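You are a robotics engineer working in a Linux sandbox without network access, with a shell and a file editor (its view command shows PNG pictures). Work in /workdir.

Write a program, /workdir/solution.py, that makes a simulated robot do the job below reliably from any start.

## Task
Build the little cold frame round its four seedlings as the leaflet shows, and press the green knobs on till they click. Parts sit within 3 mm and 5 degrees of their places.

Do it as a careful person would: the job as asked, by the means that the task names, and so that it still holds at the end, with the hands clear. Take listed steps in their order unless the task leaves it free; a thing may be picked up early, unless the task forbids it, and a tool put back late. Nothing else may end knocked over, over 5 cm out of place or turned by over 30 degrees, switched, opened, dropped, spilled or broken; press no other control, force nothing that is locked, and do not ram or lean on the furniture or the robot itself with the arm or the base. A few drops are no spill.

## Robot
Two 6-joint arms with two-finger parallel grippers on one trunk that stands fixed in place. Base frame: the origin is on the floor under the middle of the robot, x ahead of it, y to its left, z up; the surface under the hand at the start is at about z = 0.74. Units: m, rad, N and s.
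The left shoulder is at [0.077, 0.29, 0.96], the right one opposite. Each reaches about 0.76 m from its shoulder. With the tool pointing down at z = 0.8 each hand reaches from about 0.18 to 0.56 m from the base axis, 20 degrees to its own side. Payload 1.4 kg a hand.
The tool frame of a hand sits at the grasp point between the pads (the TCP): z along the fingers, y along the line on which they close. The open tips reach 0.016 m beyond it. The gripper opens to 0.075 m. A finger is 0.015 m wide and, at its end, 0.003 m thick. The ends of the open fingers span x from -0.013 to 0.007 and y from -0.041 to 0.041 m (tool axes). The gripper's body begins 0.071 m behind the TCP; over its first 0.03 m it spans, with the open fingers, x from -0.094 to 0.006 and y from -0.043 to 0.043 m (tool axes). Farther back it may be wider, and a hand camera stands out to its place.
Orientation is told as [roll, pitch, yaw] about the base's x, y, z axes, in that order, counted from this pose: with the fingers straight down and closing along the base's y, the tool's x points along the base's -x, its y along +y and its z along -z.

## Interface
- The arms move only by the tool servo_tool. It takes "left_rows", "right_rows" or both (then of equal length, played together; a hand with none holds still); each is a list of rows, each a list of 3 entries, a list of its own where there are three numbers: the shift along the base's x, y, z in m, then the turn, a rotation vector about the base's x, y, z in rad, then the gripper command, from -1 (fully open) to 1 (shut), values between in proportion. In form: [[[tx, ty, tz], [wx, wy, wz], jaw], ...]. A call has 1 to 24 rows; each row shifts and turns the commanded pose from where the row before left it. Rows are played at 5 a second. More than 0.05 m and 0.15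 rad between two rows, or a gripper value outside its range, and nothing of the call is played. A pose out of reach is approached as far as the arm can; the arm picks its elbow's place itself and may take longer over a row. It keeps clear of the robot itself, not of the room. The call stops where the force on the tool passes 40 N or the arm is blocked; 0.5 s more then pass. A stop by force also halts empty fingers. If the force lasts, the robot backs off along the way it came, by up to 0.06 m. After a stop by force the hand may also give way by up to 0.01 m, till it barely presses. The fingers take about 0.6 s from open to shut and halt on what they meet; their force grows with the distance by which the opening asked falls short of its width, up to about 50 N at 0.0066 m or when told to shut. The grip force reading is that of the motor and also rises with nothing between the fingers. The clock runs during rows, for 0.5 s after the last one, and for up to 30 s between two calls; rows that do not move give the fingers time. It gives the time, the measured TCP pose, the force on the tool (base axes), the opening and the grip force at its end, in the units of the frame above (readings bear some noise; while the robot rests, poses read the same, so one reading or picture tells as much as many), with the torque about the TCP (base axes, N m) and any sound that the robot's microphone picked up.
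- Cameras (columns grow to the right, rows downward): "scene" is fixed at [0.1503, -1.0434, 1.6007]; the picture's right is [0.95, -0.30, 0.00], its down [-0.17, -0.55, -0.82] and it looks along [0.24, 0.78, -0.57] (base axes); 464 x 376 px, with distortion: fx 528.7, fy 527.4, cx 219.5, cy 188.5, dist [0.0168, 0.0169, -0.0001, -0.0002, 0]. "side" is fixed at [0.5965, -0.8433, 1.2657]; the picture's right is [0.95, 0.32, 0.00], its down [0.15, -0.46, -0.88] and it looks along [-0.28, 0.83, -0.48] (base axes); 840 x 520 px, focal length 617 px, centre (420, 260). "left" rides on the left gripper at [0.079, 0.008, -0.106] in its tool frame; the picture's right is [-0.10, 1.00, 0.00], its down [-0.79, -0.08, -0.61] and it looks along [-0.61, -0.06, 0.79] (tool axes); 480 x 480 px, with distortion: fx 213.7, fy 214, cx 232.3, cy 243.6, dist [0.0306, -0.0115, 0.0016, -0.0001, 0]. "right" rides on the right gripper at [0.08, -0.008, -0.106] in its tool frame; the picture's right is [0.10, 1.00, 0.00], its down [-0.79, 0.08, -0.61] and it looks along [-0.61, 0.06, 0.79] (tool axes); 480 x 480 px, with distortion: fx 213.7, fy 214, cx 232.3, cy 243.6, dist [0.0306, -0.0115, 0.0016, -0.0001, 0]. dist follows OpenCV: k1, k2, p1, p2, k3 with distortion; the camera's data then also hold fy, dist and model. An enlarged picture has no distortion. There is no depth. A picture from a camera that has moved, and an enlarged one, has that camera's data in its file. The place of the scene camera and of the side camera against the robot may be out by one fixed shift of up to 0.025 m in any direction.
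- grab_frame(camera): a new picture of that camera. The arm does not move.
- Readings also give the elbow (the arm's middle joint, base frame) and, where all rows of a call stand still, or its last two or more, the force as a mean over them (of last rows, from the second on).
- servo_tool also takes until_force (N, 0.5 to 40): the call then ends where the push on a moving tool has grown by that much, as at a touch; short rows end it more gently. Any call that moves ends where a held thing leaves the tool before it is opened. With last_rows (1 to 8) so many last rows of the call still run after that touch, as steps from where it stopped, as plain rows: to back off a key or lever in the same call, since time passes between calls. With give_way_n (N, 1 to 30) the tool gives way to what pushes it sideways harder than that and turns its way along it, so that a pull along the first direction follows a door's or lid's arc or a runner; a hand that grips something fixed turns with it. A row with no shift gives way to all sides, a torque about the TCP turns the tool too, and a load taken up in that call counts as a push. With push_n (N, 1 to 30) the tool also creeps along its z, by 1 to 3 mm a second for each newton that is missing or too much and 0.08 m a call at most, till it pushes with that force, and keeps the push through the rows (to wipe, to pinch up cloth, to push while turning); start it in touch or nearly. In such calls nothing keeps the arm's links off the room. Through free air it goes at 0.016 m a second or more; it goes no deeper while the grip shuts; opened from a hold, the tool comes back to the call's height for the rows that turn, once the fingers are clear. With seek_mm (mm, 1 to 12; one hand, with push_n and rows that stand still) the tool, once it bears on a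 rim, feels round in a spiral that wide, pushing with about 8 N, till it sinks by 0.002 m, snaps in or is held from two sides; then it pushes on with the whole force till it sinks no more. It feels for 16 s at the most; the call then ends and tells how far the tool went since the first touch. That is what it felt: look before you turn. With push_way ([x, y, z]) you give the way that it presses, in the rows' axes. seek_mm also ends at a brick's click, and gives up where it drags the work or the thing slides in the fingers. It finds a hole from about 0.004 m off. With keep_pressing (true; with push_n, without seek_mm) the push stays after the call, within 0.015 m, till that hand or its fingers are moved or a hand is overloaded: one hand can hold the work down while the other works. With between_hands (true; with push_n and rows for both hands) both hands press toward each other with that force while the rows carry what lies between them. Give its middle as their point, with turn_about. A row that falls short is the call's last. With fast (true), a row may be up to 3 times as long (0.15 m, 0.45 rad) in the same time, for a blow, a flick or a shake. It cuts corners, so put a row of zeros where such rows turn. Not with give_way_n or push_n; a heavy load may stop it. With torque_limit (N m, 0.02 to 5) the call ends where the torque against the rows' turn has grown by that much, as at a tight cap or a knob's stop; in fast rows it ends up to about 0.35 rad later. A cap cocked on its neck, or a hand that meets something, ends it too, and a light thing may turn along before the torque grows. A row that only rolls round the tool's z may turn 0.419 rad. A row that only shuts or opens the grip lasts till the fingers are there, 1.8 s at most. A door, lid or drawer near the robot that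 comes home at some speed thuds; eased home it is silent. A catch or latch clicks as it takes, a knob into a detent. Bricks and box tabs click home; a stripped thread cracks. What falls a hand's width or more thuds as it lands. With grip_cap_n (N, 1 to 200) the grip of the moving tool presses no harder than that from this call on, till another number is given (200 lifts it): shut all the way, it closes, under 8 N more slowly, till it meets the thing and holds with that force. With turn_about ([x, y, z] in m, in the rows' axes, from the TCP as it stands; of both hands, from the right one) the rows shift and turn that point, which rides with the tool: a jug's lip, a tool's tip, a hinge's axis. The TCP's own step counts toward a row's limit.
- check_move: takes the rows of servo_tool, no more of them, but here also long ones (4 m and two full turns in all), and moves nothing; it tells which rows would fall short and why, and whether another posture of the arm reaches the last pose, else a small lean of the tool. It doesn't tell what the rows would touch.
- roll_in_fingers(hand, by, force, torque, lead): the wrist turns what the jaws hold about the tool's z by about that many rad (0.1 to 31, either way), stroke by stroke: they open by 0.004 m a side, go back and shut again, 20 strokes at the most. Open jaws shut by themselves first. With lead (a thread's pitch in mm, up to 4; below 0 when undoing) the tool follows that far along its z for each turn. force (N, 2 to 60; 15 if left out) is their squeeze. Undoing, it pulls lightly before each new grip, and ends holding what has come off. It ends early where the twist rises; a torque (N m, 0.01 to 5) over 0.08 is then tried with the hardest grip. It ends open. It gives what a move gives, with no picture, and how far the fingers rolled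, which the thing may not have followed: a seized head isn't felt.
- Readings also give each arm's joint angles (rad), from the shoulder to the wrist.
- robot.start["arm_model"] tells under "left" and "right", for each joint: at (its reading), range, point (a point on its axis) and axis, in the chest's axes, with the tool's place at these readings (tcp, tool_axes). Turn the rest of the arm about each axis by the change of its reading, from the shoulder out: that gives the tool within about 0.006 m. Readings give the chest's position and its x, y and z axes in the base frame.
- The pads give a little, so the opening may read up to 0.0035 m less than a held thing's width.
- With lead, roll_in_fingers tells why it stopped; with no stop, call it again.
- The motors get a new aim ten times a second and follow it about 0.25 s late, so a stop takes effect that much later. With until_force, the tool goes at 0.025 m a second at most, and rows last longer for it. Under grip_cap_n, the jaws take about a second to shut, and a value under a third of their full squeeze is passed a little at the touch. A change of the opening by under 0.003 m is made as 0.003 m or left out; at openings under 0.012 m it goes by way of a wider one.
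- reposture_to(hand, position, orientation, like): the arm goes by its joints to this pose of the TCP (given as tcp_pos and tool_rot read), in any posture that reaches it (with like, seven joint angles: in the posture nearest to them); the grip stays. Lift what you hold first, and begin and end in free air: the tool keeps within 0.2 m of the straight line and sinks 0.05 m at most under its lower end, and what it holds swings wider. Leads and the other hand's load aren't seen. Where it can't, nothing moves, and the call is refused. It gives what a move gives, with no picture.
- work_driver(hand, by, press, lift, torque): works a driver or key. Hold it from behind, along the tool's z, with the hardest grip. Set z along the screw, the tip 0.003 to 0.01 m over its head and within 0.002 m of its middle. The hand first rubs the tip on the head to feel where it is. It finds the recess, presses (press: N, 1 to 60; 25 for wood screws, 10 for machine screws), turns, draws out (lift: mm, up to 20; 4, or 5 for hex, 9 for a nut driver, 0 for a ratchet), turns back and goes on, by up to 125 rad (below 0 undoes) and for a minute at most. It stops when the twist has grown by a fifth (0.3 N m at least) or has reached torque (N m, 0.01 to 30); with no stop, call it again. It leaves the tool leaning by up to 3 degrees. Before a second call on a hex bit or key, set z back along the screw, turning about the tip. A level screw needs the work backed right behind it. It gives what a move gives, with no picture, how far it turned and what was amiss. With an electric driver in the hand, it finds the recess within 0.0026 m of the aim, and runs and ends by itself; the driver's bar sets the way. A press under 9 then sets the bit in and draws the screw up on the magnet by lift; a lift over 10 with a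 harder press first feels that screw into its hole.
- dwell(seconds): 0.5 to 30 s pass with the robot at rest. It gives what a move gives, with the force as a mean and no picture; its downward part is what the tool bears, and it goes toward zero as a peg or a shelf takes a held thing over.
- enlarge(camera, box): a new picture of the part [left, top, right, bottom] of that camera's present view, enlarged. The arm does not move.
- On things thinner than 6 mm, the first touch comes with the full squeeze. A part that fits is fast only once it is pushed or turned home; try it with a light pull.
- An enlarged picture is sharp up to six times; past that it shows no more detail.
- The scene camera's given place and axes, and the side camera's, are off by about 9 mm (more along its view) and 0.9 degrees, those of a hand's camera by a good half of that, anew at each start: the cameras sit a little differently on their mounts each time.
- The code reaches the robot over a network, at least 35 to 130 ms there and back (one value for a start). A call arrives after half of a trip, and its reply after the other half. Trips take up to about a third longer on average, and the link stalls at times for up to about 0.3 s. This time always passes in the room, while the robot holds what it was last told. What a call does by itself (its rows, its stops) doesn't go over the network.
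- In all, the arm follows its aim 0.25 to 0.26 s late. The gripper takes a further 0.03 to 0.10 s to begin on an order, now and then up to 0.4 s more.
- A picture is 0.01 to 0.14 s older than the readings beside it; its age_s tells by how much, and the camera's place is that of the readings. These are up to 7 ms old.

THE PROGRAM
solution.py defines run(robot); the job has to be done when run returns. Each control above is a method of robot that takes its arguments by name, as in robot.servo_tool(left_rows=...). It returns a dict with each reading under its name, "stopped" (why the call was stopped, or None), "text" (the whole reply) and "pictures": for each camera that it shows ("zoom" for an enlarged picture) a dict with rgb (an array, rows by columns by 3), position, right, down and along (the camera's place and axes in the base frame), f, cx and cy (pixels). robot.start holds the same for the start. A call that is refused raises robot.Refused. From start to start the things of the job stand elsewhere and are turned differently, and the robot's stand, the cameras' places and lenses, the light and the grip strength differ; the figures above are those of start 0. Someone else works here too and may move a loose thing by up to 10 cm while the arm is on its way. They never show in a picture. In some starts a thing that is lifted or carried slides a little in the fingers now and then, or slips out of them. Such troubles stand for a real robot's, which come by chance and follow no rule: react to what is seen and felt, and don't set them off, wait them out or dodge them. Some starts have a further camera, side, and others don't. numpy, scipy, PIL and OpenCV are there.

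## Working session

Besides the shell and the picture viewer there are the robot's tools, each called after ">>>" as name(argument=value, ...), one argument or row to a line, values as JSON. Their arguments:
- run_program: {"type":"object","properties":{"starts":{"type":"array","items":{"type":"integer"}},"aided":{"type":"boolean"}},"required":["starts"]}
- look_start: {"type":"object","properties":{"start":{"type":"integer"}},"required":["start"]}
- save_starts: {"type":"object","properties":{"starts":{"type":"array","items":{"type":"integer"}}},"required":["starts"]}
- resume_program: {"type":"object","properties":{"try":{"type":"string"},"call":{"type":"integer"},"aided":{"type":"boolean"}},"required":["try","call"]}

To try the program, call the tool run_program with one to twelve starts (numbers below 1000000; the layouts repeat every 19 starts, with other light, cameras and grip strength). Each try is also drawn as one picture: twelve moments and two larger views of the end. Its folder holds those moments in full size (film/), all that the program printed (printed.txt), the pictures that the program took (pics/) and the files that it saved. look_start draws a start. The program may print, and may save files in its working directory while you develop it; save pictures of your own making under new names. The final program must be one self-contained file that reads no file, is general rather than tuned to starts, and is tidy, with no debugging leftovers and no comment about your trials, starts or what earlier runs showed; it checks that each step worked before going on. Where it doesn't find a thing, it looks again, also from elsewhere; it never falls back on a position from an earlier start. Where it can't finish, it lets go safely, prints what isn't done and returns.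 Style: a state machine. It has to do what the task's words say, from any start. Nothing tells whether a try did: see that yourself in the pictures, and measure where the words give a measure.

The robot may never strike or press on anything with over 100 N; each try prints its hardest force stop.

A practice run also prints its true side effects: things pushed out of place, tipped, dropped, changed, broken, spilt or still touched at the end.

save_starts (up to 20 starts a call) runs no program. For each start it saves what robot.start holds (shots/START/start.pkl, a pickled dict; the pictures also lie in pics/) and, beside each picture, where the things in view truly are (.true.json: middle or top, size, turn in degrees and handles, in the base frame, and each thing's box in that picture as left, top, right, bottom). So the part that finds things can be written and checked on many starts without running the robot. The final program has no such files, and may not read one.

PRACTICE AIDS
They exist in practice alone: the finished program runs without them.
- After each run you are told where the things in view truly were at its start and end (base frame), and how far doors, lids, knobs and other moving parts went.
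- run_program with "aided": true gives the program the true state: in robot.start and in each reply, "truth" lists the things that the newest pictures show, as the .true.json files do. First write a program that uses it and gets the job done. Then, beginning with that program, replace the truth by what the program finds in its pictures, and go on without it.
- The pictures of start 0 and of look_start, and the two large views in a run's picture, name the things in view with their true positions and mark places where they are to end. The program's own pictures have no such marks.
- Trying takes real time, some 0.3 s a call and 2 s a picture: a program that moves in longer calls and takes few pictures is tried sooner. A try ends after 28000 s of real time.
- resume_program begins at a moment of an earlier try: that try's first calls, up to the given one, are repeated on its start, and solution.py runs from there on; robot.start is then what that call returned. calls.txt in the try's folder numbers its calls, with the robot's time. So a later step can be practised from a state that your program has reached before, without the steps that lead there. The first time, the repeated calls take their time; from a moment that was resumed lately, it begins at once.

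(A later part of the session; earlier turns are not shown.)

View /workdir/view/a.png

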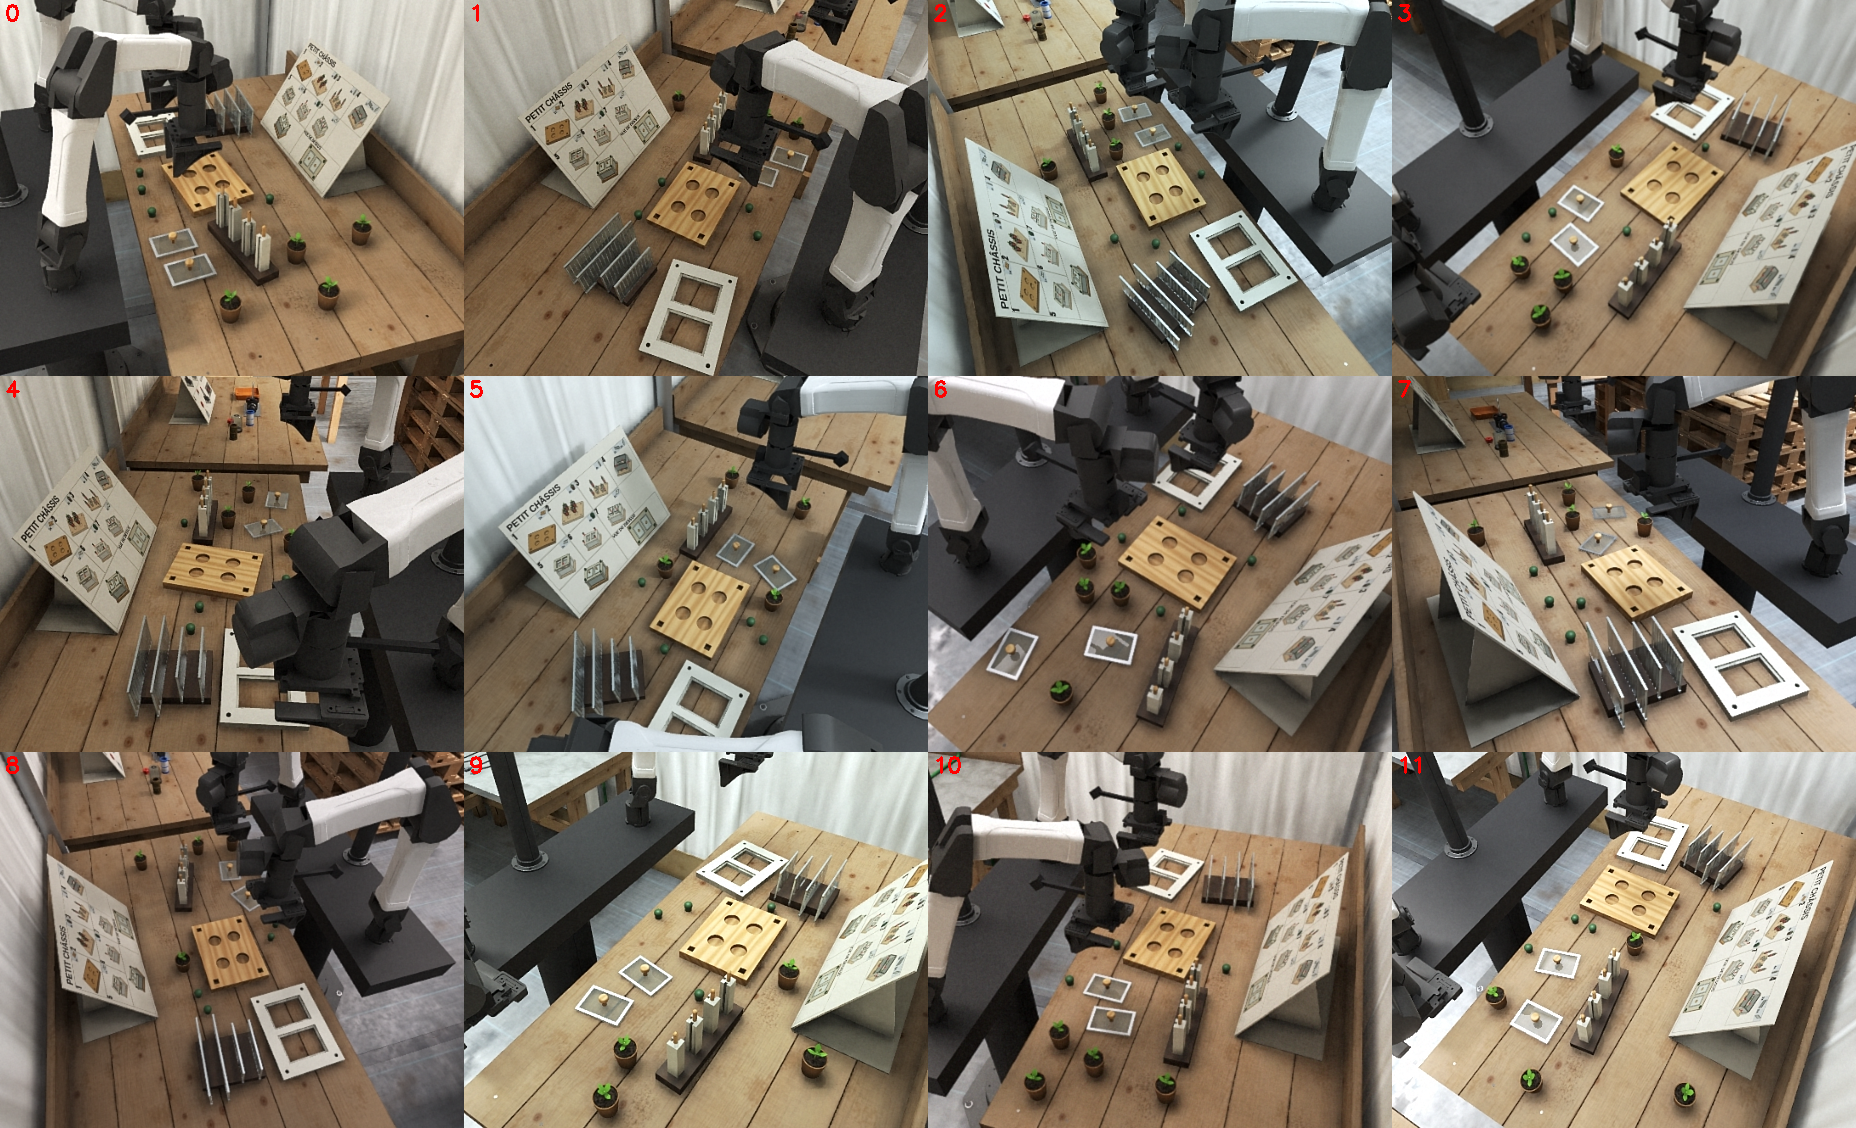

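View /workdir/view/b.png

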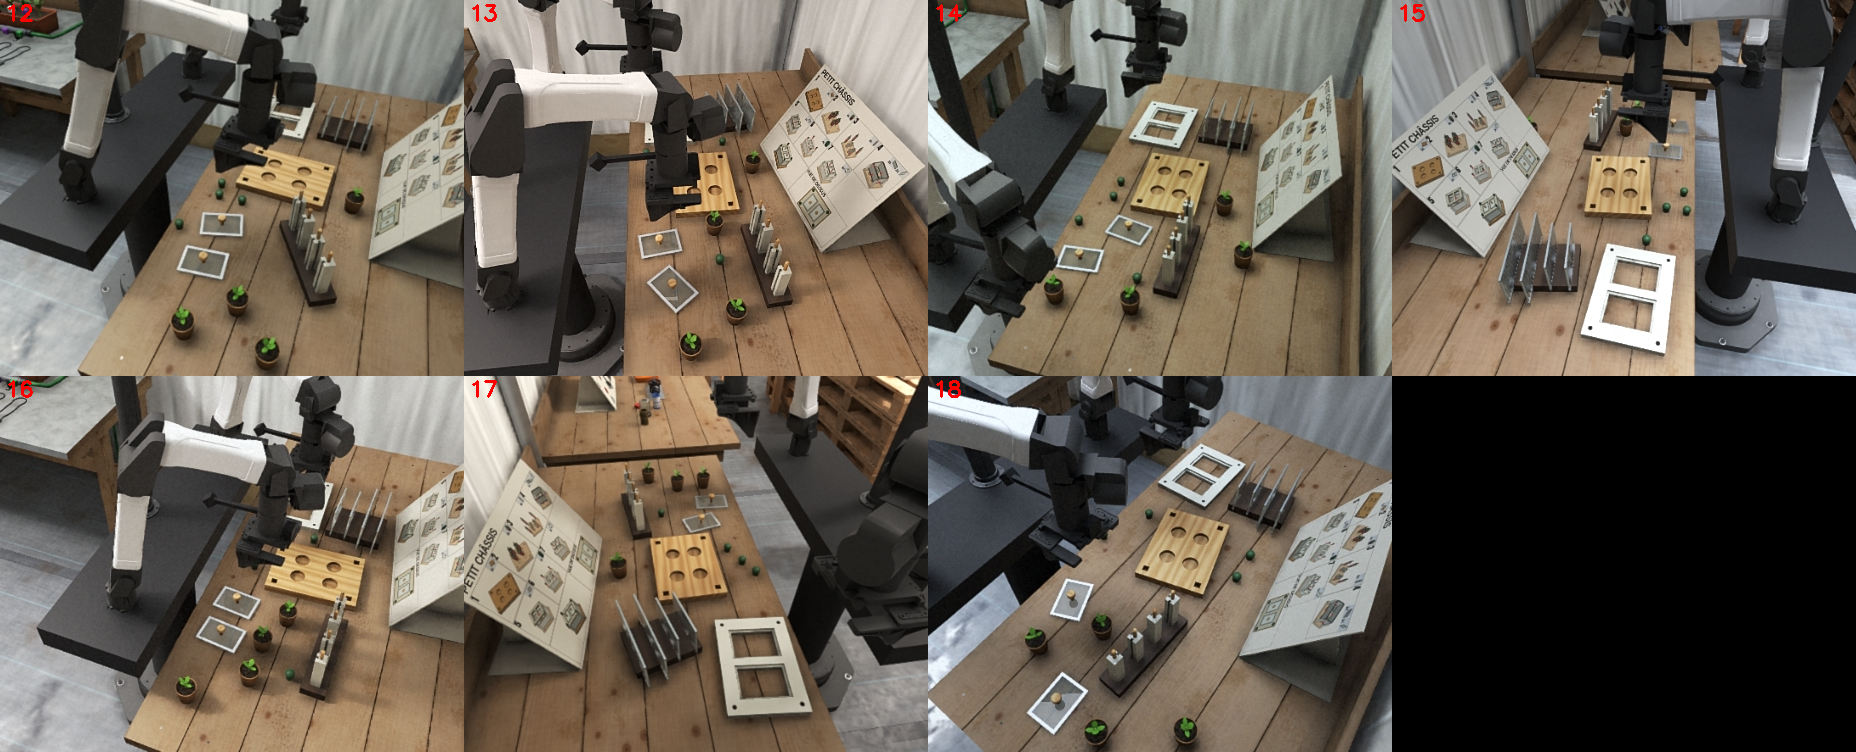

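View /workdir/view/c.png

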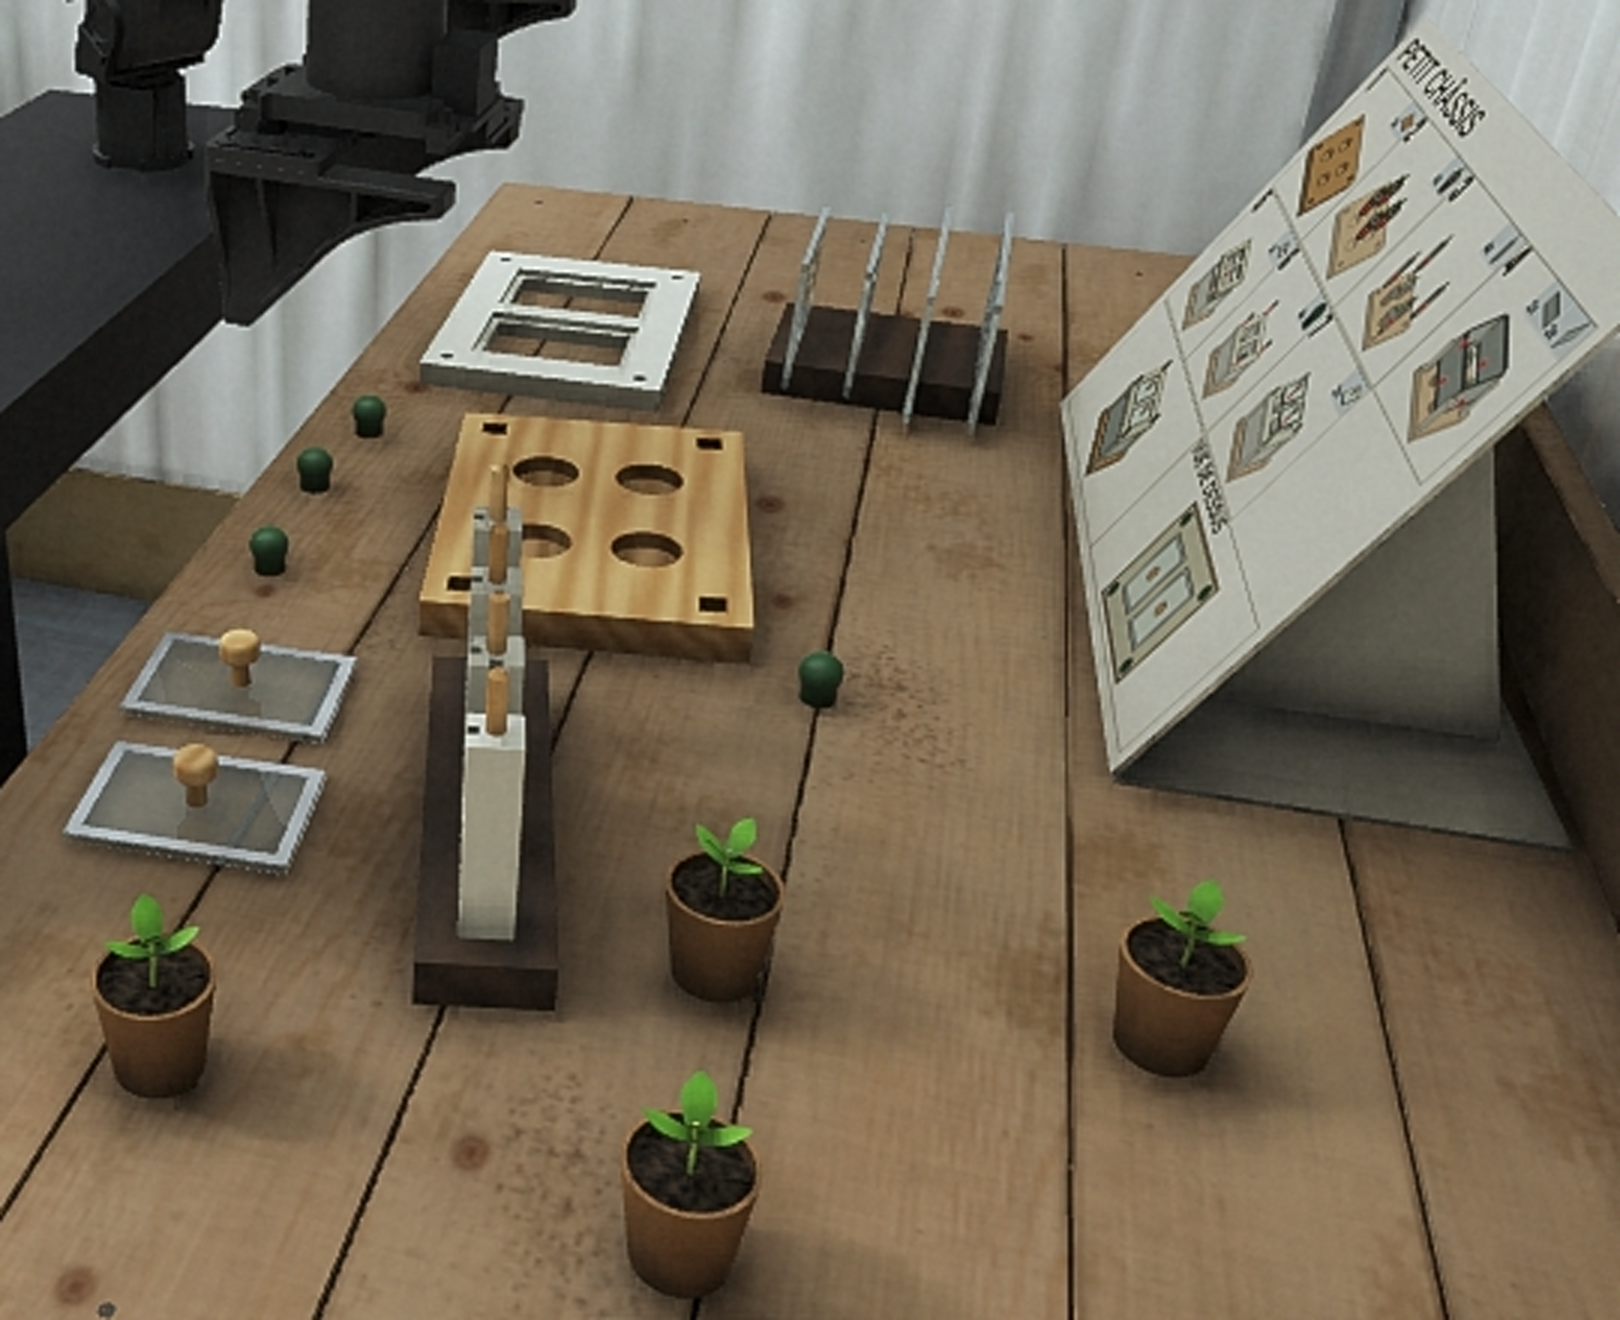

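```bash
cd /workdir; python3 -c "
import json,glob,pickle
for i in range(19):
    th={}
    for f in glob.glob(f'shots/{i}/pics/*.true.json'):
        for t in json.load(open(f))['things']:
            th[(t['name'],tuple(t['centre']))]=t
    d=pickle.load(open(f'shots/{i}/start.pkl','rb'))
    print(i,list(d['pictures']),d['left_tcp_pos'],d['right_tcp_pos'],d['chest position'], 'f',d['pictures']['left']['f'],d['pictures']['right']['f'])
    names=sorted(set(k[0] for k in th))
    for n in names:
        print('   ',n[:10],[(k[1][0],k[1][1],t['yaw']) if 'seed' not in n else k[1][:2] for k,t in th.items() if k[0]==n], set((tuple(t['size']),t['foot_top_z'][0]) for k,t in th.items() if k[0]==n) if i<2 else '')
" | sed 's/0\././g'
```

```text
0 ['scene', 'right', 'left', 'side'] [.3135, .1184, .9812] [.3138, -.1133, .9612] [-.0001, -.0001, .9601] f 213.7 213.7
    corner pos [(.425, -.125, -166.0), (.438, -.179, 104.0), (.452, -.234, -166.0), (.466, -.288, 104.0)] {((.022, .022, .134), .747)}
    frame base [(.434, .069, -81.0)] {((.23, .17, .022), .74)}
    frame lid [(.301, -.135, -85.0), (.317, -.232, -85.0)] {((.071, .102, .031), .74)}
    long pane [(.596, .36, -91.0), (.636, .359, -91.0)] {((.177, .004, .091), .746)}
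    potted see [(.565, -.408), (.555, -.266), (.723, -.251), (.365, -.383)] {((.046, .046, .072), .74)}
    short pane [(.516, .361, -91.0), (.556, .36, -91.0)] {((.117, .004, .091), .746)}
    top frame [(.354, .36, -88.0)] {((.22, .16, .016), .74)}
1 ['scene', 'right', 'left', 'side'] [.2976, .1503, 1.0044] [.2788, -.436, 1.0016] [.0, .0001, .96] f 213.7 213.7
    corner pos [(.512, -.052, -173.0), (.519, -.107, 97.0), (.526, -.163, -173.0), (.532, -.218, 97.0)] {((.022, .022, .134), .747)}
    frame base [(.456, .121, -91.0)] {((.23, .17, .022), .74)}
    frame lid [(.34, -.062, -86.0), (.28, -.159, 92.0)] {((.071, .102, .031), .74)}
    long pane [(.552, .381, -98.0), (.592, .375, -98.0)] {((.177, .004, .091), .746)}
    potted see [(.489, -.288), (.687, -.217), (.296, -.261), (.393, -.256)] {((.046, .046, .072), .74)}
    short pane [(.473, .392, -98.0), (.512, .386, -98.0)] {((.117, .004, .091), .746)}
    top frame [(.329, .396, -8.0)] {((.22, .16, .016), .74)}
2 ['scene', 'right', 'left', 'side'] [.255, .096, 1.0189] [.3036, -.1384, .9608] [-.0, .0001, .96] f 213.7 213.7
    corner pos [(.496, -.118, 179.0), (.495, -.174, 89.0), (.494, -.23, 179.0), (.494, -.286, 89.0)] 
    frame base [(.355, .015, -91.0)] 
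    frame lid [(.277, -.185, -91.0), (.283, -.312, -97.0)] 
    long pane [(.503, .324, -73.0), (.541, .335, -73.0)] 
    potted see [(.616, -.165), (.415, -.152), (.361, -.423), (.385, -.286)] 
    short pane [(.426, .301, -73.0), (.465, .312, -73.0)] 
    top frame [(.275, .298, -89.0)] 
3 ['scene', 'right', 'left', 'side'] [.3337, .3073, .9617] [.3047, -.3837, .9585] [-.0, -.0, .9598] f 213.7 213.7
    corner pos [(.521, .061, -178.0), (.522, .005, 92.0), (.524, -.051, -178.0), (.526, -.107, 92.0)] 
    frame base [(.429, .229, 87.0)] 
    frame lid [(.272, .036, -87.0), (.338, -.065, -95.0)] 
    long pane [(.527, .526, -79.0), (.566, .533, -79.0)] 
    potted see [(.393, -.159), (.294, -.194), (.263, .199), (.41, -.248)] 
    short pane [(.449, .51, -79.0), (.488, .518, -79.0)] 
    top frame [(.317, .506, -91.0)] 
4 ['scene', 'right', 'left', 'side'] [.2801, .4297, .9608] [.2363, -.4922, .9615] [.0001, -.0002, .9599] f 213.7 213.7
    corner pos [(.54, -.211, 18.0), (.54, -.267, 9.0), (.54, -.323, 18.0), (.54, -.379, 9.0)] 
    frame base [(.495, -.064, 17.0)] 
    frame lid [(.363, -.278, -64.0), (.315, -.446, -8.0)] 
    long pane [(.572, .265, -87.0), (.612, .267, -87.0)] 
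    potted see [(.29, -.175), (.412, -.44), (.589, -.512), (.471, -.286)] 
    short pane [(.492, .261, -87.0), (.532, .263, -87.0)] 
    top frame [(.374, .246, -89.0)] 
5 ['scene', 'right', 'left', 'side'] [.2904, .4107, .9563] [.3441, -.2992, .9608] [.0002, -.0002, .9599] f 213.7 213.7
    corner pos [(.549, -.187, 177.0), (.546, -.243, 87.0), (.543, -.299, 177.0), (.54, -.355, 87.0)] 
    frame base [(.44, -.03, -9.0)] 
    frame lid [(.314, -.225, -119.0), (.441, -.247, 173.0)] 
    long pane [(.555, .247, -54.0), (.588, .27, -54.0)] 
    potted see [(.284, -.124), (.322, -.463), (.575, -.082), (.563, -.484)] 
    short pane [(.491, .2, -54.0), (.523, .223, -54.0)] 
    top frame [(.325, .225, -9.0)] 
6 ['scene', 'right', 'left', 'side'] [.3148, .1108, .9621] [.285, -.1736, 1.0104] [-.0001, .0, .9599] f 213.7 213.7
    corner pos [(.502, -.158, -167.0), (.514, -.213, 103.0), (.527, -.267, -167.0), (.539, -.322, 103.0)] 
    frame base [(.388, -.001, .0)] 
    frame lid [(.226, -.394, -163.0), (.386, -.261, -67.0)] 
    long pane [(.515, .275, -101.0), (.554, .268, -101.0)] 
    potted see [(.213, -.123), (.268, -.198), (.337, -.159), (.377, -.404)] 
    short pane [(.436, .29, -101.0), (.476, .283, -101.0)] 
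    top frame [(.275, .28, -9.0)] 
7 ['scene', 'right', 'left', 'side'] [.3085, .1271, .9609] [.2455, -.4786, .9599] [-.0001, .0, .9599] f 213.7 213.7
    corner pos [(.502, -.137, 177.0), (.499, -.193, 87.0), (.496, -.249, 177.0), (.494, -.305, 87.0)] 
    frame base [(.357, .051, -84.0)] 
    frame lid [(.363, -.15, -53.0), (.261, -.294, -109.0)] 
    long pane [(.514, .306, -95.0), (.554, .303, -95.0)] 
    potted see [(.224, -.137), (.662, -.294), (.393, -.26), (.35, -.405)] 
    short pane [(.434, .313, -95.0), (.474, .31, -95.0)] 
    top frame [(.298, .351, -96.0)] 
8 ['scene', 'right', 'left', 'side'] [.3166, .2379, .9606] [.3192, -.1038, .9609] [.0, -.0001, .9601] f 213.7 213.7
    corner pos [(.525, -.054, 164.0), (.51, -.108, 74.0), (.495, -.162, 164.0), (.48, -.216, 74.0)] 
    frame base [(.44, .17, -9.0)] 
    frame lid [(.31, -.027, 22.0), (.327, -.176, -1.0)] 
    long pane [(.555, .475, -95.0), (.594, .472, -95.0)] 
    potted see [(.281, -.294), (.411, -.307), (.58, .183), (.629, -.28)] 
    short pane [(.475, .482, -95.0), (.515, .479, -95.0)] 
    top frame [(.348, .446, -89.0)] 
9 ['scene', 'right', 'left', 'side'] [.2351, .4879, .9615] [.281, -.4308, .9591] [-.0, .0, .9599] f 213.7 213.7
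    corner pos [(.546, -.071, 177.0), (.543, -.127, 87.0), (.54, -.183, 177.0), (.537, -.239, 87.0)] 
    frame base [(.459, .136, -89.0)] 
    frame lid [(.345, -.07, -99.0), (.322, -.183, -82.0)] 
    long pane [(.558, .38, -89.0), (.598, .38, -89.0)] 
    potted see [(.618, .076), (.741, -.093), (.471, -.355), (.441, -.262)] 
    short pane [(.478, .379, -89.0), (.518, .379, -89.0)] 
    top frame [(.343, .401, -99.0)] 
10 ['scene', 'right', 'left', 'side'] [.3239, .2279, .9885] [.3239, -.0851, .962] [-.0, -.0, .9603] f 213.7 213.7
    corner pos [(.559, -.009, -178.0), (.561, -.065, 92.0), (.563, -.121, -178.0), (.564, -.177, 92.0)] 
    frame base [(.456, .16, 82.0)] 
    frame lid [(.347, -.035, -92.0), (.391, -.128, -84.0)] 
    long pane [(.581, .429, -82.0), (.621, .435, -82.0)] 
    potted see [(.404, -.264), (.564, -.281), (.31, -.348), (.305, -.219)] 
    short pane [(.502, .417, -82.0), (.541, .423, -82.0)] 
    top frame [(.357, .461, 76.0)] 
11 ['scene', 'right', 'left', 'side'] [.3464, .1894, .962] [.2793, -.4336, 1.0076] [.0, -.0, .9601] f 213.7 213.7
    corner pos [(.487, -.09, -172.0), (.495, -.146, 98.0), (.502, -.201, -172.0), (.51, -.256, 98.0)] 
    frame base [(.402, .148, 2.0)] 
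    frame lid [(.386, -.276, 93.0), (.34, -.122, -72.0)] 
    long pane [(.569, .385, -101.0), (.609, .377, -101.0)] 
    potted see [(.49, .009), (.748, -.264), (.467, -.395), (.282, -.283)] 
    short pane [(.491, .4, -101.0), (.53, .392, -101.0)] 
    top frame [(.35, .399, -84.0)] 
12 ['scene', 'right', 'left', 'side'] [.281, .4331, .9598] [.3526, -.1781, .962] [-.0002, -.0002, .9602] f 213.7 213.7
    corner pos [(.511, -.139, -15.0), (.54, -.188, 12.0), (.568, -.236, -15.0), (.596, -.284, 12.0)] 
    frame base [(.448, .042, -2.0)] 
    frame lid [(.344, -.178, -73.0), (.345, -.297, -83.0)] 
    long pane [(.59, .315, -93.0), (.63, .312, -93.0)] 
    potted see [(.63, -.011), (.452, -.379), (.533, -.456), (.373, -.46)] 
    short pane [(.51, .319, -93.0), (.55, .317, -93.0)] 
    top frame [(.372, .338, -89.0)] 
13 ['scene', 'right', 'left', 'side'] [.2964, .1556, .9992] [.3546, -.1729, .961] [.0, .0, .9599] f 213.7 213.7
    corner pos [(.599, -.12, -175.0), (.604, -.176, 95.0), (.609, -.232, -175.0), (.614, -.288, 95.0)] 
    frame base [(.49, .07, -9.0)] 
    frame lid [(.359, -.125, -82.0), (.383, -.25, -142.0)] 
    long pane [(.623, .364, -82.0), (.663, .37, -82.0)] 
    potted see [(.643, .119), (.513, -.332), (.5, -.095), (.412, -.395)] 
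    short pane [(.544, .353, -82.0), (.584, .359, -82.0)] 
    top frame [(.409, .366, -91.0)] 
14 ['scene', 'right', 'left', 'side'] [.3135, .2396, 1.0083] [.2862, -.4196, .9576] [.0001, -.0001, .9599] f 213.7 213.7
    corner pos [(.531, .007, 179.0), (.53, -.049, 89.0), (.529, -.105, 179.0), (.529, -.161, 89.0)] 
    frame base [(.446, .173, -88.0)] 
    frame lid [(.386, -.017, -10.0), (.304, -.141, 97.0)] 
    long pane [(.564, .455, -9.0), (.604, .455, -9.0)] 
    potted see [(.678, -.044), (.602, .117), (.297, -.264), (.466, -.242)] 
    short pane [(.484, .454, -9.0), (.524, .455, -9.0)] 
    top frame [(.348, .449, -92.0)] 
15 ['scene', 'right', 'left', 'side'] [.3314, .2172, .9921] [.2899, -.4134, .9579] [-.0, .0, .96] f 213.7 213.7
    corner pos [(.543, -.02, 175.0), (.538, -.076, 85.0), (.534, -.132, 175.0), (.529, -.187, 85.0)] 
    frame base [(.434, .161, -83.0)] 
    frame lid [(.317, -.03, -91.0), (.302, -.171, -82.0)] 
    long pane [(.575, .459, -81.0), (.615, .465, -81.0)] 
    potted see [(.752, -.027), (.453, -.103), (.427, -.193), (.391, -.326)] 
    short pane [(.496, .446, -81.0), (.536, .452, -81.0)] 
    top frame [(.355, .484, -93.0)] 
16 ['scene', 'right', 'left', 'side'] [.3106, .1231, .9617] [.2998, -.1458, .9619] [-.0, -.0, .9599] f 213.7 213.7
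    corner pos [(.514, -.116, 179.0), (.513, -.172, 89.0), (.512, -.228, 179.0), (.511, -.284, 89.0)] 
    frame base [(.429, .036, -177.0)] 
    frame lid [(.268, -.123, 84.0), (.268, -.228, -96.0)] 
    long pane [(.511, .252, -92.0), (.551, .251, -92.0)] 
    potted see [(.402, -.134), (.371, -.323), (.369, -.226), (.259, -.411)] 
    short pane [(.432, .255, -92.0), (.472, .254, -92.0)] 
    top frame [(.309, .309, -88.0)] 
17 ['scene', 'right', 'left', 'side'] [.268, .4511, 1.0092] [.2945, -.1568, 1.0265] [.0, -.0, .9599] f 213.7 213.7
    corner pos [(.599, -.104, -172.0), (.607, -.159, 98.0), (.614, -.215, -172.0), (.622, -.27, 98.0)] 
    frame base [(.489, .064, -89.0)] 
    frame lid [(.413, -.125, -77.0), (.361, -.227, -94.0)] 
    long pane [(.601, .297, -73.0), (.639, .308, -73.0)] 
    potted see [(.554, -.385), (.461, -.32), (.665, .059), (.37, -.325)] 
    short pane [(.524, .274, -73.0), (.562, .285, -73.0)] 
    top frame [(.382, .368, -95.0)] 
18 ['scene', 'right', 'left', 'side'] [.2999, .258, .9606] [.3213, -.091, .9611] [.0001, -.0001, .9599] f 213.7 213.7
    corner pos [(.534, -.02, 175.0), (.529, -.076, 85.0), (.524, -.132, 175.0), (.52, -.187, 85.0)] 
    frame base [(.443, .17, -75.0)] 
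    frame lid [(.453, -.293, 1.0), (.312, -.101, -158.0)] 
    long pane [(.545, .432, -83.0), (.585, .437, -83.0)] 
    potted see [(.689, -.199), (.427, -.125), (.561, -.296), (.339, -.232)] 
    short pane [(.466, .423, -83.0), (.505, .428, -83.0)] 
    top frame [(.33, .438, -91.0)] 
```

>>> look_start(
  start=5,
)

```text
clock: 0.0
left_tcp_pos: [0.2904, 0.4107, 0.9563]
left_tool_rot: [0.005, 0.009, 0.004]
left_wrist_force: [-0.3, -0.1, 0.1]
left_ft_torque: [-0.01, -0.01, 0.02]
left_width: 0.075
left_grasp_force: 0.1
left_joint angles: [-0.38, 0.099, 0.0, 1.815, 1.232, 1.578, -0.377]
left_elbow: [0.103, 0.3171, 1.2231]
right_tcp_pos: [0.3441, -0.2992, 0.9608]
right_tool_rot: [0.005, -0.005, 0.005]
right_wrist_force: [1.0, 0.5, 0.1]
right_ft_torque: [0.04, 0.04, 0.01]
right_width: 0.075
right_grasp_force: 0.1
right_joint angles: [0.0, 0.211, 0.0, 1.665, 1.26, 1.566, -0.005]
right_elbow: [0.1351, -0.2999, 1.2181]
chest position: [0.0002, -0.0002, 0.9599]
chest axes: [[1.0, 0.0, 0.0], [0.0, 1.0, 0.0], [0.0, 0.0, 1.0]]
pictures: runs/002_start5/pics/000_scene.png, runs/002_start5/pics/000_right.png, runs/002_start5/pics/000_left.png, runs/002_start5/pics/000_side.png
```

```bash
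cd /workdir; cat > solution.py <<'EOF'
import numpy as np, time, sys, os
def run(robot):
    print(sys.version, os.getcwd())
    r=robot.enlarge(camera='scene', box=[25,40,215,250])
    print(r['text']); print({k:v for k,v in r['pictures']['zoom'].items() if k!='rgb'}, r['pictures']['zoom']['rgb'].shape)
    for box in ([30,110,130,210],[80,60,180,160],[80,140,180,240]):
        r=robot.enlarge(camera='scene', box=box)
    r=robot.enlarge(camera='right', box=[100,100,260,260])
    print(r['text']); print({k:v for k,v in r['pictures']['zoom'].items() if k!='rgb'}, r['pictures']['zoom']['rgb'].shape)
    r=robot.grab_frame(camera='right')
    print(r['text'], r.keys(), r['pictures'].keys())
    r=robot.servo_tool(right_rows=[[[0,0,0.02],[0,0,0],-1]]*3)
    print(r['text'], r.keys(), r['pictures'].keys())
    r=robot.check_move(right_rows=[[[0.3,0,0.02],[0,-1,0],-1]]*2)
    print(r['text'], r.keys())
    r=robot.dwell(seconds=0.5)
    print(r['text'], r.keys())
    print([x for x in dir(robot) if not x.startswith('_')])
EOF
```

```text
(no output)
```

>>> run_program(
  starts=[5],
  aided=true,
)

```text
start 5: the program ran to its end; ended at 3 s after 9 calls; force stops 0; side effects: none; picture: runs/003_start5/film.png
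truly, at the start (base frame, m): frame base middle [0.44, -0.03, 0.751], turned -90.0 degrees; potted seedling middle [0.284, -0.124, 0.776], turned -68.0 degrees; potted seedling middle [0.322, -0.463, 0.776], turned 125.0 degrees; potted seedling middle [0.575, -0.082, 0.776], turned -176.0 degrees; potted seedling middle [0.563, -0.484, 0.776], turned 11.0 degrees; corner post middle [0.549, -0.187, 0.814], turned 177.0 degrees; corner post middle [0.546, -0.243, 0.814], turned 87.0 degrees; corner post middle [0.543, -0.299, 0.814], turned 177.0 degrees; corner post middle [0.54, -0.355, 0.814], turned 87.0 degrees; short pane middle [0.491, 0.2, 0.791], turned -54.0 degrees; short pane middle [0.523, 0.223, 0.791], turned -54.0 degrees; long pane middle [0.555, 0.247, 0.791], turned -54.0 degrees; long pane middle [0.588, 0.27, 0.791], turned -54.0 degrees; top frame middle [0.325, 0.225, 0.748], turned -90.0 degrees; frame lid middle [0.314, -0.225, 0.755], turned -119.0 degrees; frame lid middle [0.441, -0.247, 0.755], turned 173.0 degrees
truly, at the end (base frame, m): frame base middle [0.44, -0.03, 0.751], turned -90.0 degrees; potted seedling middle [0.284, -0.124, 0.776], turned -68.0 degrees; potted seedling middle [0.322, -0.463, 0.776], turned 125.0 degrees; potted seedling middle [0.575, -0.082, 0.776], turned -176.0 degrees; potted seedling middle [0.563, -0.484, 0.776], turned 11.0 degrees; corner post middle [0.549, -0.187, 0.814], turned 177.0 degrees; corner post middle [0.546, -0.243, 0.814], turned 87.0 degrees; corner post middle [0.543, -0.299, 0.814], turned 177.0 degrees; corner post middle [0.54, -0.355, 0.814], turned 87.0 degrees; short pane middle [0.491, 0.2, 0.791], turned -54.0 degrees; short pane middle [0.523, 0.223, 0.791], turned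 -54.0 degrees; long pane middle [0.555, 0.247, 0.791], turned -54.0 degrees; long pane middle [0.588, 0.27, 0.791], turned -54.0 degrees; top frame middle [0.325, 0.225, 0.748], turned -90.0 degrees; frame lid middle [0.314, -0.225, 0.755], turned -119.0 degrees; frame lid middle [0.441, -0.247, 0.755], turned 173.0 degrees
_grasp_force: 0.1
left_joint angles: [-0.38, 0.101, 0.0, 1.815, 1.232, 1.578, -0.377]
left_elbow: [0.103, 0.3171, 1.2231]
right_tcp_pos: [0.3447, -0.2992, 1.0212]
right_tool_rot: [0.007, -0.007, 0.007]
right_wrist_force: [-1.5, 0.2, -1.2]
right_ft_torque: [0.01, -0.01, 0.02]
right_width: 0.075
right_grasp_force: 0.2
right_joint angles: [0.0, 0.223, 0.0, 1.412, 1.499, 1.564, -0.005]
right_elbow: [0.138, -0.2999, 1.2171]
right joints allow a turn about the tool's z of: [2.094, -2.094]
chest position: [0.0002, -0.0002, 0.9599]
chest axes: [[1.0, 0.0, 0.0], [0.0, 1.0, 0.0], [0.0, 0.0, 1.0]] dict_keys(['stopped', 'text', 'clock', 'left_tcp_pos', 'left_tool_rot', 'left_wrist_force', 'left_ft_torque', 'left_width', 'left_grasp_force', 'left_joint angles', 'left_elbow', 'right_tcp_pos', 'right_tool_rot', 'right_wrist_force', 'right_ft_torque', 'right_width', 'right_grasp_force', 'right_joint angles', 'right_elbow', "right joints allow a turn about the tool's z of", 'chest position', 'chest axes', 'truth', 'pictures']) dict_keys([])
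right hand would fall short: row 2 (row 2: the arm is stretched; short by 0.123 m and 0.401 rad; no clear posture reaches the last pose from here) dict_keys(['stopped', 'text', 'right hand would fall short', 'truth', 'pictures'])
clock: 3.1
left_tcp_pos: [0.2904, 0.4108, 0.9563]
left_tool_rot: [0.005, 0.009, 0.004]
left_wrist_force: [-0.1, 0.8, -1.3]
left_mean force: [0.47, -0.01, -0.16]
left_ft_torque: [-0.01, -0.02, 0.01]
left_width: 0.075
left_grasp_force: 0.0
left_joint angles: [-0.38, 0.101, 0.0, 1.815, 1.232, 1.578, -0.377]
left_elbow: [0.103, 0.3171, 1.2231]
right_tcp_pos: [0.3447, -0.2992, 1.0212]
right_tool_rot: [0.007, -0.009, 0.007]
right_wrist_force: [-1.0, 0.5, -1.6]
right_mean force: [-1.8, -0.07, -0.98]
right_ft_torque: [0.02, -0.03, -0.03]
right_width: 0.075
right_grasp_force: 0.1
right_joint angles: [0.0, 0.223, 0.0, 1.412, 1.499, 1.564, -0.005]
right_elbow: [0.138, -0.2999, 1.2171]
chest position: [0.0002, -0.0002, 0.9599]
chest axes: [[1.0, 0.0, 0.0], [0.0, 1.0, 0.0], [0.0, 0.0, 1.0]] dict_keys(['stopped', 'text', 'clock', 'left_tcp_pos', 'left_tool_rot', 'left_wrist_force', 'left_mean force', 'left_ft_torque', 'left_width', 'left_grasp_force', 'left_joint angles', 'left_elbow', 'right_tcp_pos', 'right_tool_rot', 'right_wrist_force', 'right_mean force', 'right_ft_torque', 'right_width', 'right_grasp_force', 'right_joint angles', 'right_elbow', 'chest position', 'chest axes', 'truth', 'pictures'])
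['Refused', 'start']
```

```bash
cd /workdir; ls -R runs/003_start5 | head -40; cat runs/003_start5/calls.txt; head -c 3000 runs/003_start5/printed.txt
```

```text
runs/003_start5:
calls.txt
film
film.png
pics
printed.txt
solution.py

runs/003_start5/film:
00_0s.png
01_0s.png
02_0s.png
03_0s.png
04_0s.png
05_0s.png
06_3s.png
07_3s.png
08_3s.png
09_3s.png
10_3s.png
11_3s.png

runs/003_start5/pics:
000_left.json
000_left.png
000_right.json
000_right.png
000_scene.json
000_scene.png
000_side.json
000_side.png
001_zoom.json
001_zoom.png
002_zoom.json
002_zoom.png
003_zoom.json
003_zoom.png
004_zoom.json
004_zoom.png
005_zoom.json
1 0.1 s enlarge
2 0.2 s enlarge
3 0.3 s enlarge
4 0.4 s enlarge
5 0.6 s enlarge
6 0.7 s grab_frame
7 1.9 s servo_tool
8 2.0 s check_move
9 3.1 s dwell
3.13.15 (main, Aug  5 2026, 12:25:43) [GCC 15.3.0] /workdir/runs/003_start5
1.81 times; it has an f, cx and cy of its own
{'position': array([0.2419, 0.4343, 1.6448]), 'right': array([-0.8738, -0.4862,  0.    ]), 'down': array([-0.3918,  0.7042, -0.5921]), 'along': array([ 0.2879, -0.5174, -0.8059]), 'f': 716.9, 'cx': 411.0, 'cy': 268.6, 'age_s': 0.11} (380, 464, 3)
3.03 times; it has an f, cx and cy of its own
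{'position': array([ 0.2638, -0.3079,  1.0663]), 'right': array([-0.103 ,  0.9947,  0.0047]), 'down': array([0.7827, 0.0781, 0.6176]), 'along': array([ 0.6139,  0.0673, -0.7865]), 'f': 646.9, 'cx': 396.1, 'cy': 430.5, 'age_s': 0.028} (480, 480, 3)
taken dict_keys(['stopped', 'text', 'taken', 'truth', 'pictures']) dict_keys(['right'])
clock: 1.9
left_tcp_pos: [0.2904, 0.4108, 0.9563]
left_tool_rot: [0.005, 0.009, 0.004]
left_wrist_force: [0.1, 0.0, 0.1]
left_ft_torque: [0.0, 0.01, -0.01]
left_width: 0.075
left_grasp_force: 0.1
left_joint angles: [-0.38, 0.101, 0.0, 1.815, 1.232, 1.578, -0.377]
left_elbow: [0.103, 0.3171, 1.2231]
right_tcp_pos: [0.3447, -0.2992, 1.0212]
right_tool_rot: [0.007, -0.007, 0.007]
right_wrist_force: [-1.5, 0.2, -1.2]
right_ft_torque: [0.01, -0.01, 0.02]
right_width: 0.075
right_grasp_force: 0.2
right_joint angles: [0.0, 0.223, 0.0, 1.412, 1.499, 1.564, -0.005]
right_elbow: [0.138, -0.2999, 1.2171]
right joints allow a turn about the tool's z of: [2.094, -2.094]
chest position: [0.0002, -0.0002, 0.9599]
chest axes: [[1.0, 0.0, 0.0], [0.0, 1.0, 0.0], [0.0, 0.0, 1.0]] dict_keys(['stopped', 'text', 'clock', 'left_tcp_pos', 'left_tool_rot', 'left_wrist_force', 'left_ft_torque', 'left_width', 'left_grasp_force', 'left_joint angles', 'left_elbow', 'right_tcp_pos', 'right_tool_rot', 'right_wrist_force', 'right_ft_torque', 'right_width', 'right_grasp_force', 'right_joint angles', 'right_elbow', "right joints allow a turn about the tool's z of", 'chest position', 'chest axes', 'truth', 'pictures']) dict_keys([])
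right hand would fall short: row 2 (row 2: the arm is stretched; short by 0.123 m and 0.401 rad; no clear posture reaches the last pose from here) dict_keys(['stopped', 'text', 'right hand would fall short', 'truth', 'pictures'])
clock: 3.1
left_tcp_pos: [0.2904, 0.4108, 0.9563]
left_tool_rot: [0.005, 0.009, 0.004]
left_wrist_force: [-0.1, 0.8, -1.3]
left_mean force: [0.47, -0.01, -0.16]
left_ft_torque: [-0.01, -0.02, 0.01]
left_width: 0.075
left_grasp_force: 0.0
left_joint angles: [-0.38, 0.101, 0.0, 1.815, 1.232, 1.578, -0.377]
left_elbow: [0.103, 0.3171, 1.2231]
right_tcp_pos: [0.3447, -0.2992, 1.0212]
right_tool_rot: [0.007, -0.009, 0.007]
right_wrist_force: [-1.0, 0.5, -1.6]
right_mean force: [-1.8, -0.07, -0.98]
right_ft_torque: [0.02, -0.03, -0.03]
right_width: 0.075
right_grasp_force: 0.1
right_joint angles: [0.0, 0.223, 0.0, 1.412, 1.499, 1.564, -0.005]
right_elbow: [0.138, -0.2999, 1.2171]
chest position: [0.0002, -0.0002, 0.9599]
chest axes: [[1.0, 0.0, 0.0], [0.0, 1.0, 0.0], [0.0, 0.0, 1.0]] dict_keys(['
```

```bash
cd /workdir; python3 -c "
import cv2, numpy as np
ims=[cv2.imread(f'runs/003_start5/pics/00{i}_zoom.png') for i in (1,2,3,4)]
print([i.shape for i in ims])
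ims=[cv2.resize(i,(928,760),interpolation=cv2.INTER_CUBIC) for i in ims]
cv2.imwrite('view/a.png',np.vstack([np.hstack(ims[:2]),np.hstack(ims[2:])]))
"
```

```text
[(380, 464, 3), (380, 464, 3), (380, 464, 3), (380, 464, 3)]
```

View /workdir/view/a.png

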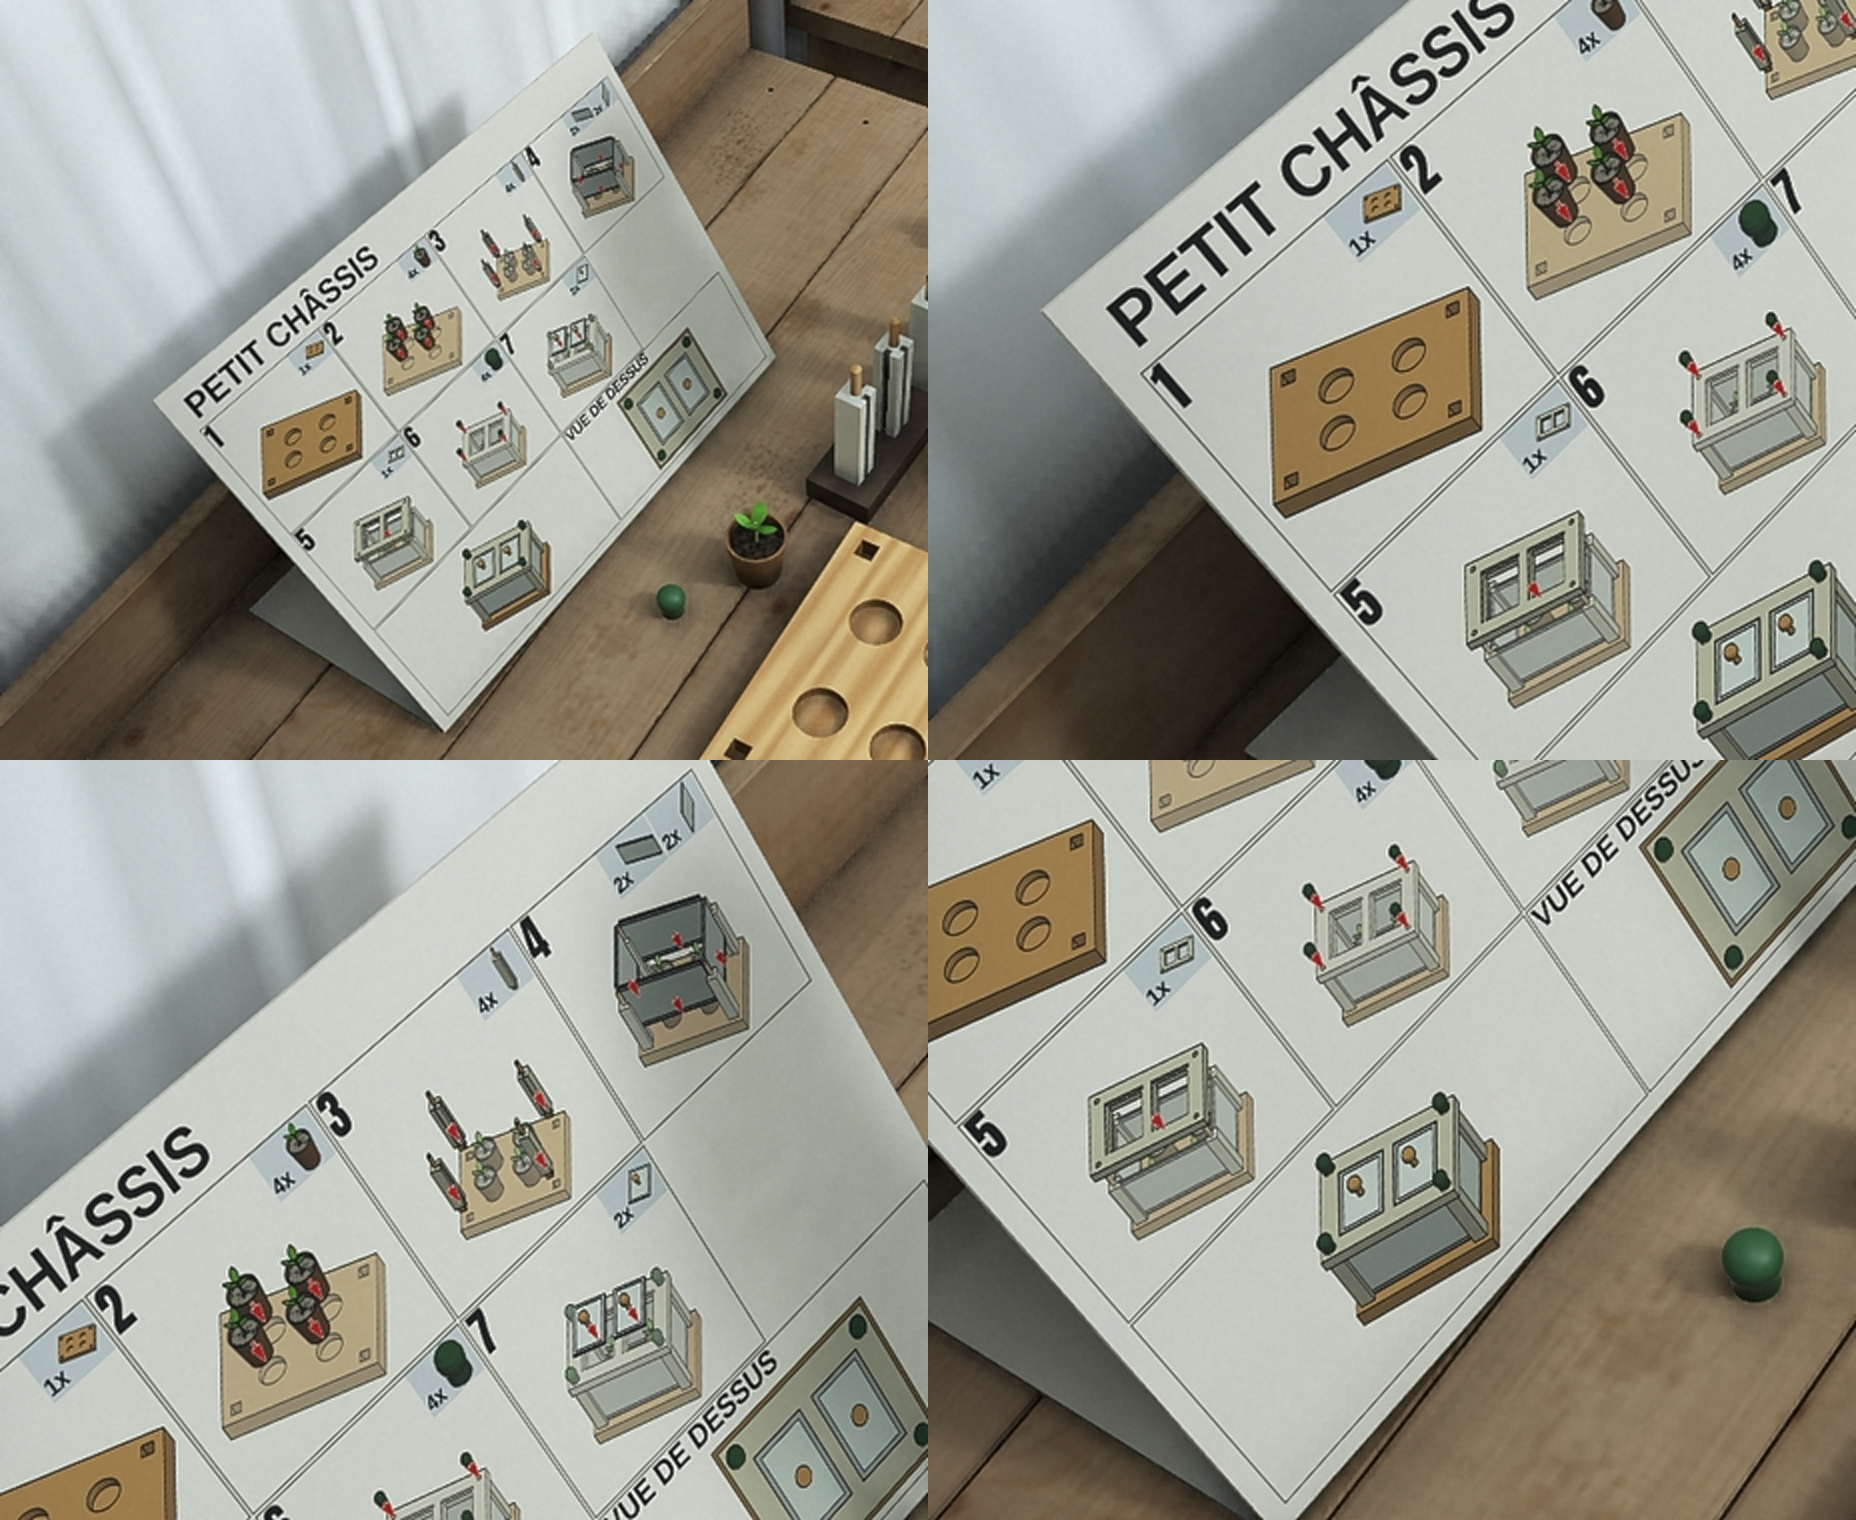

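View /workdir/runs/003_start5/film.png

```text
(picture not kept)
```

>>> save_starts(
  starts=[19,20,21,22,32,51,70,34,53,1013],
)

```text
shots/19: start.pkl, pics/000_scene.true.json, pics/000_right.true.json, pics/000_left.true.json, pics/000_side.true.json
shots/20: start.pkl, pics/000_scene.true.json, pics/000_right.true.json, pics/000_left.true.json, pics/000_side.true.json
shots/21: start.pkl, pics/000_scene.true.json, pics/000_right.true.json, pics/000_left.true.json, pics/000_side.true.json
shots/22: start.pkl, pics/000_scene.true.json, pics/000_right.true.json, pics/000_left.true.json, pics/000_side.true.json
shots/32: start.pkl, pics/000_scene.true.json, pics/000_right.true.json, pics/000_left.true.json, pics/000_side.true.json
shots/51: start.pkl, pics/000_scene.true.json, pics/000_right.true.json, pics/000_left.true.json, pics/000_side.true.json
shots/70: start.pkl, pics/000_scene.true.json, pics/000_right.true.json, pics/000_left.true.json, pics/000_side.true.json
shots/34: start.pkl, pics/000_scene.true.json, pics/000_right.true.json, pics/000_left.true.json, pics/000_side.true.json
shots/53: start.pkl, pics/000_scene.true.json, pics/000_right.true.json, pics/000_left.true.json, pics/000_side.true.json
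shots/1013: start.pkl, pics/000_scene.true.json, pics/000_right.true.json, pics/000_left.true.json, pics/000_side.true.json
```

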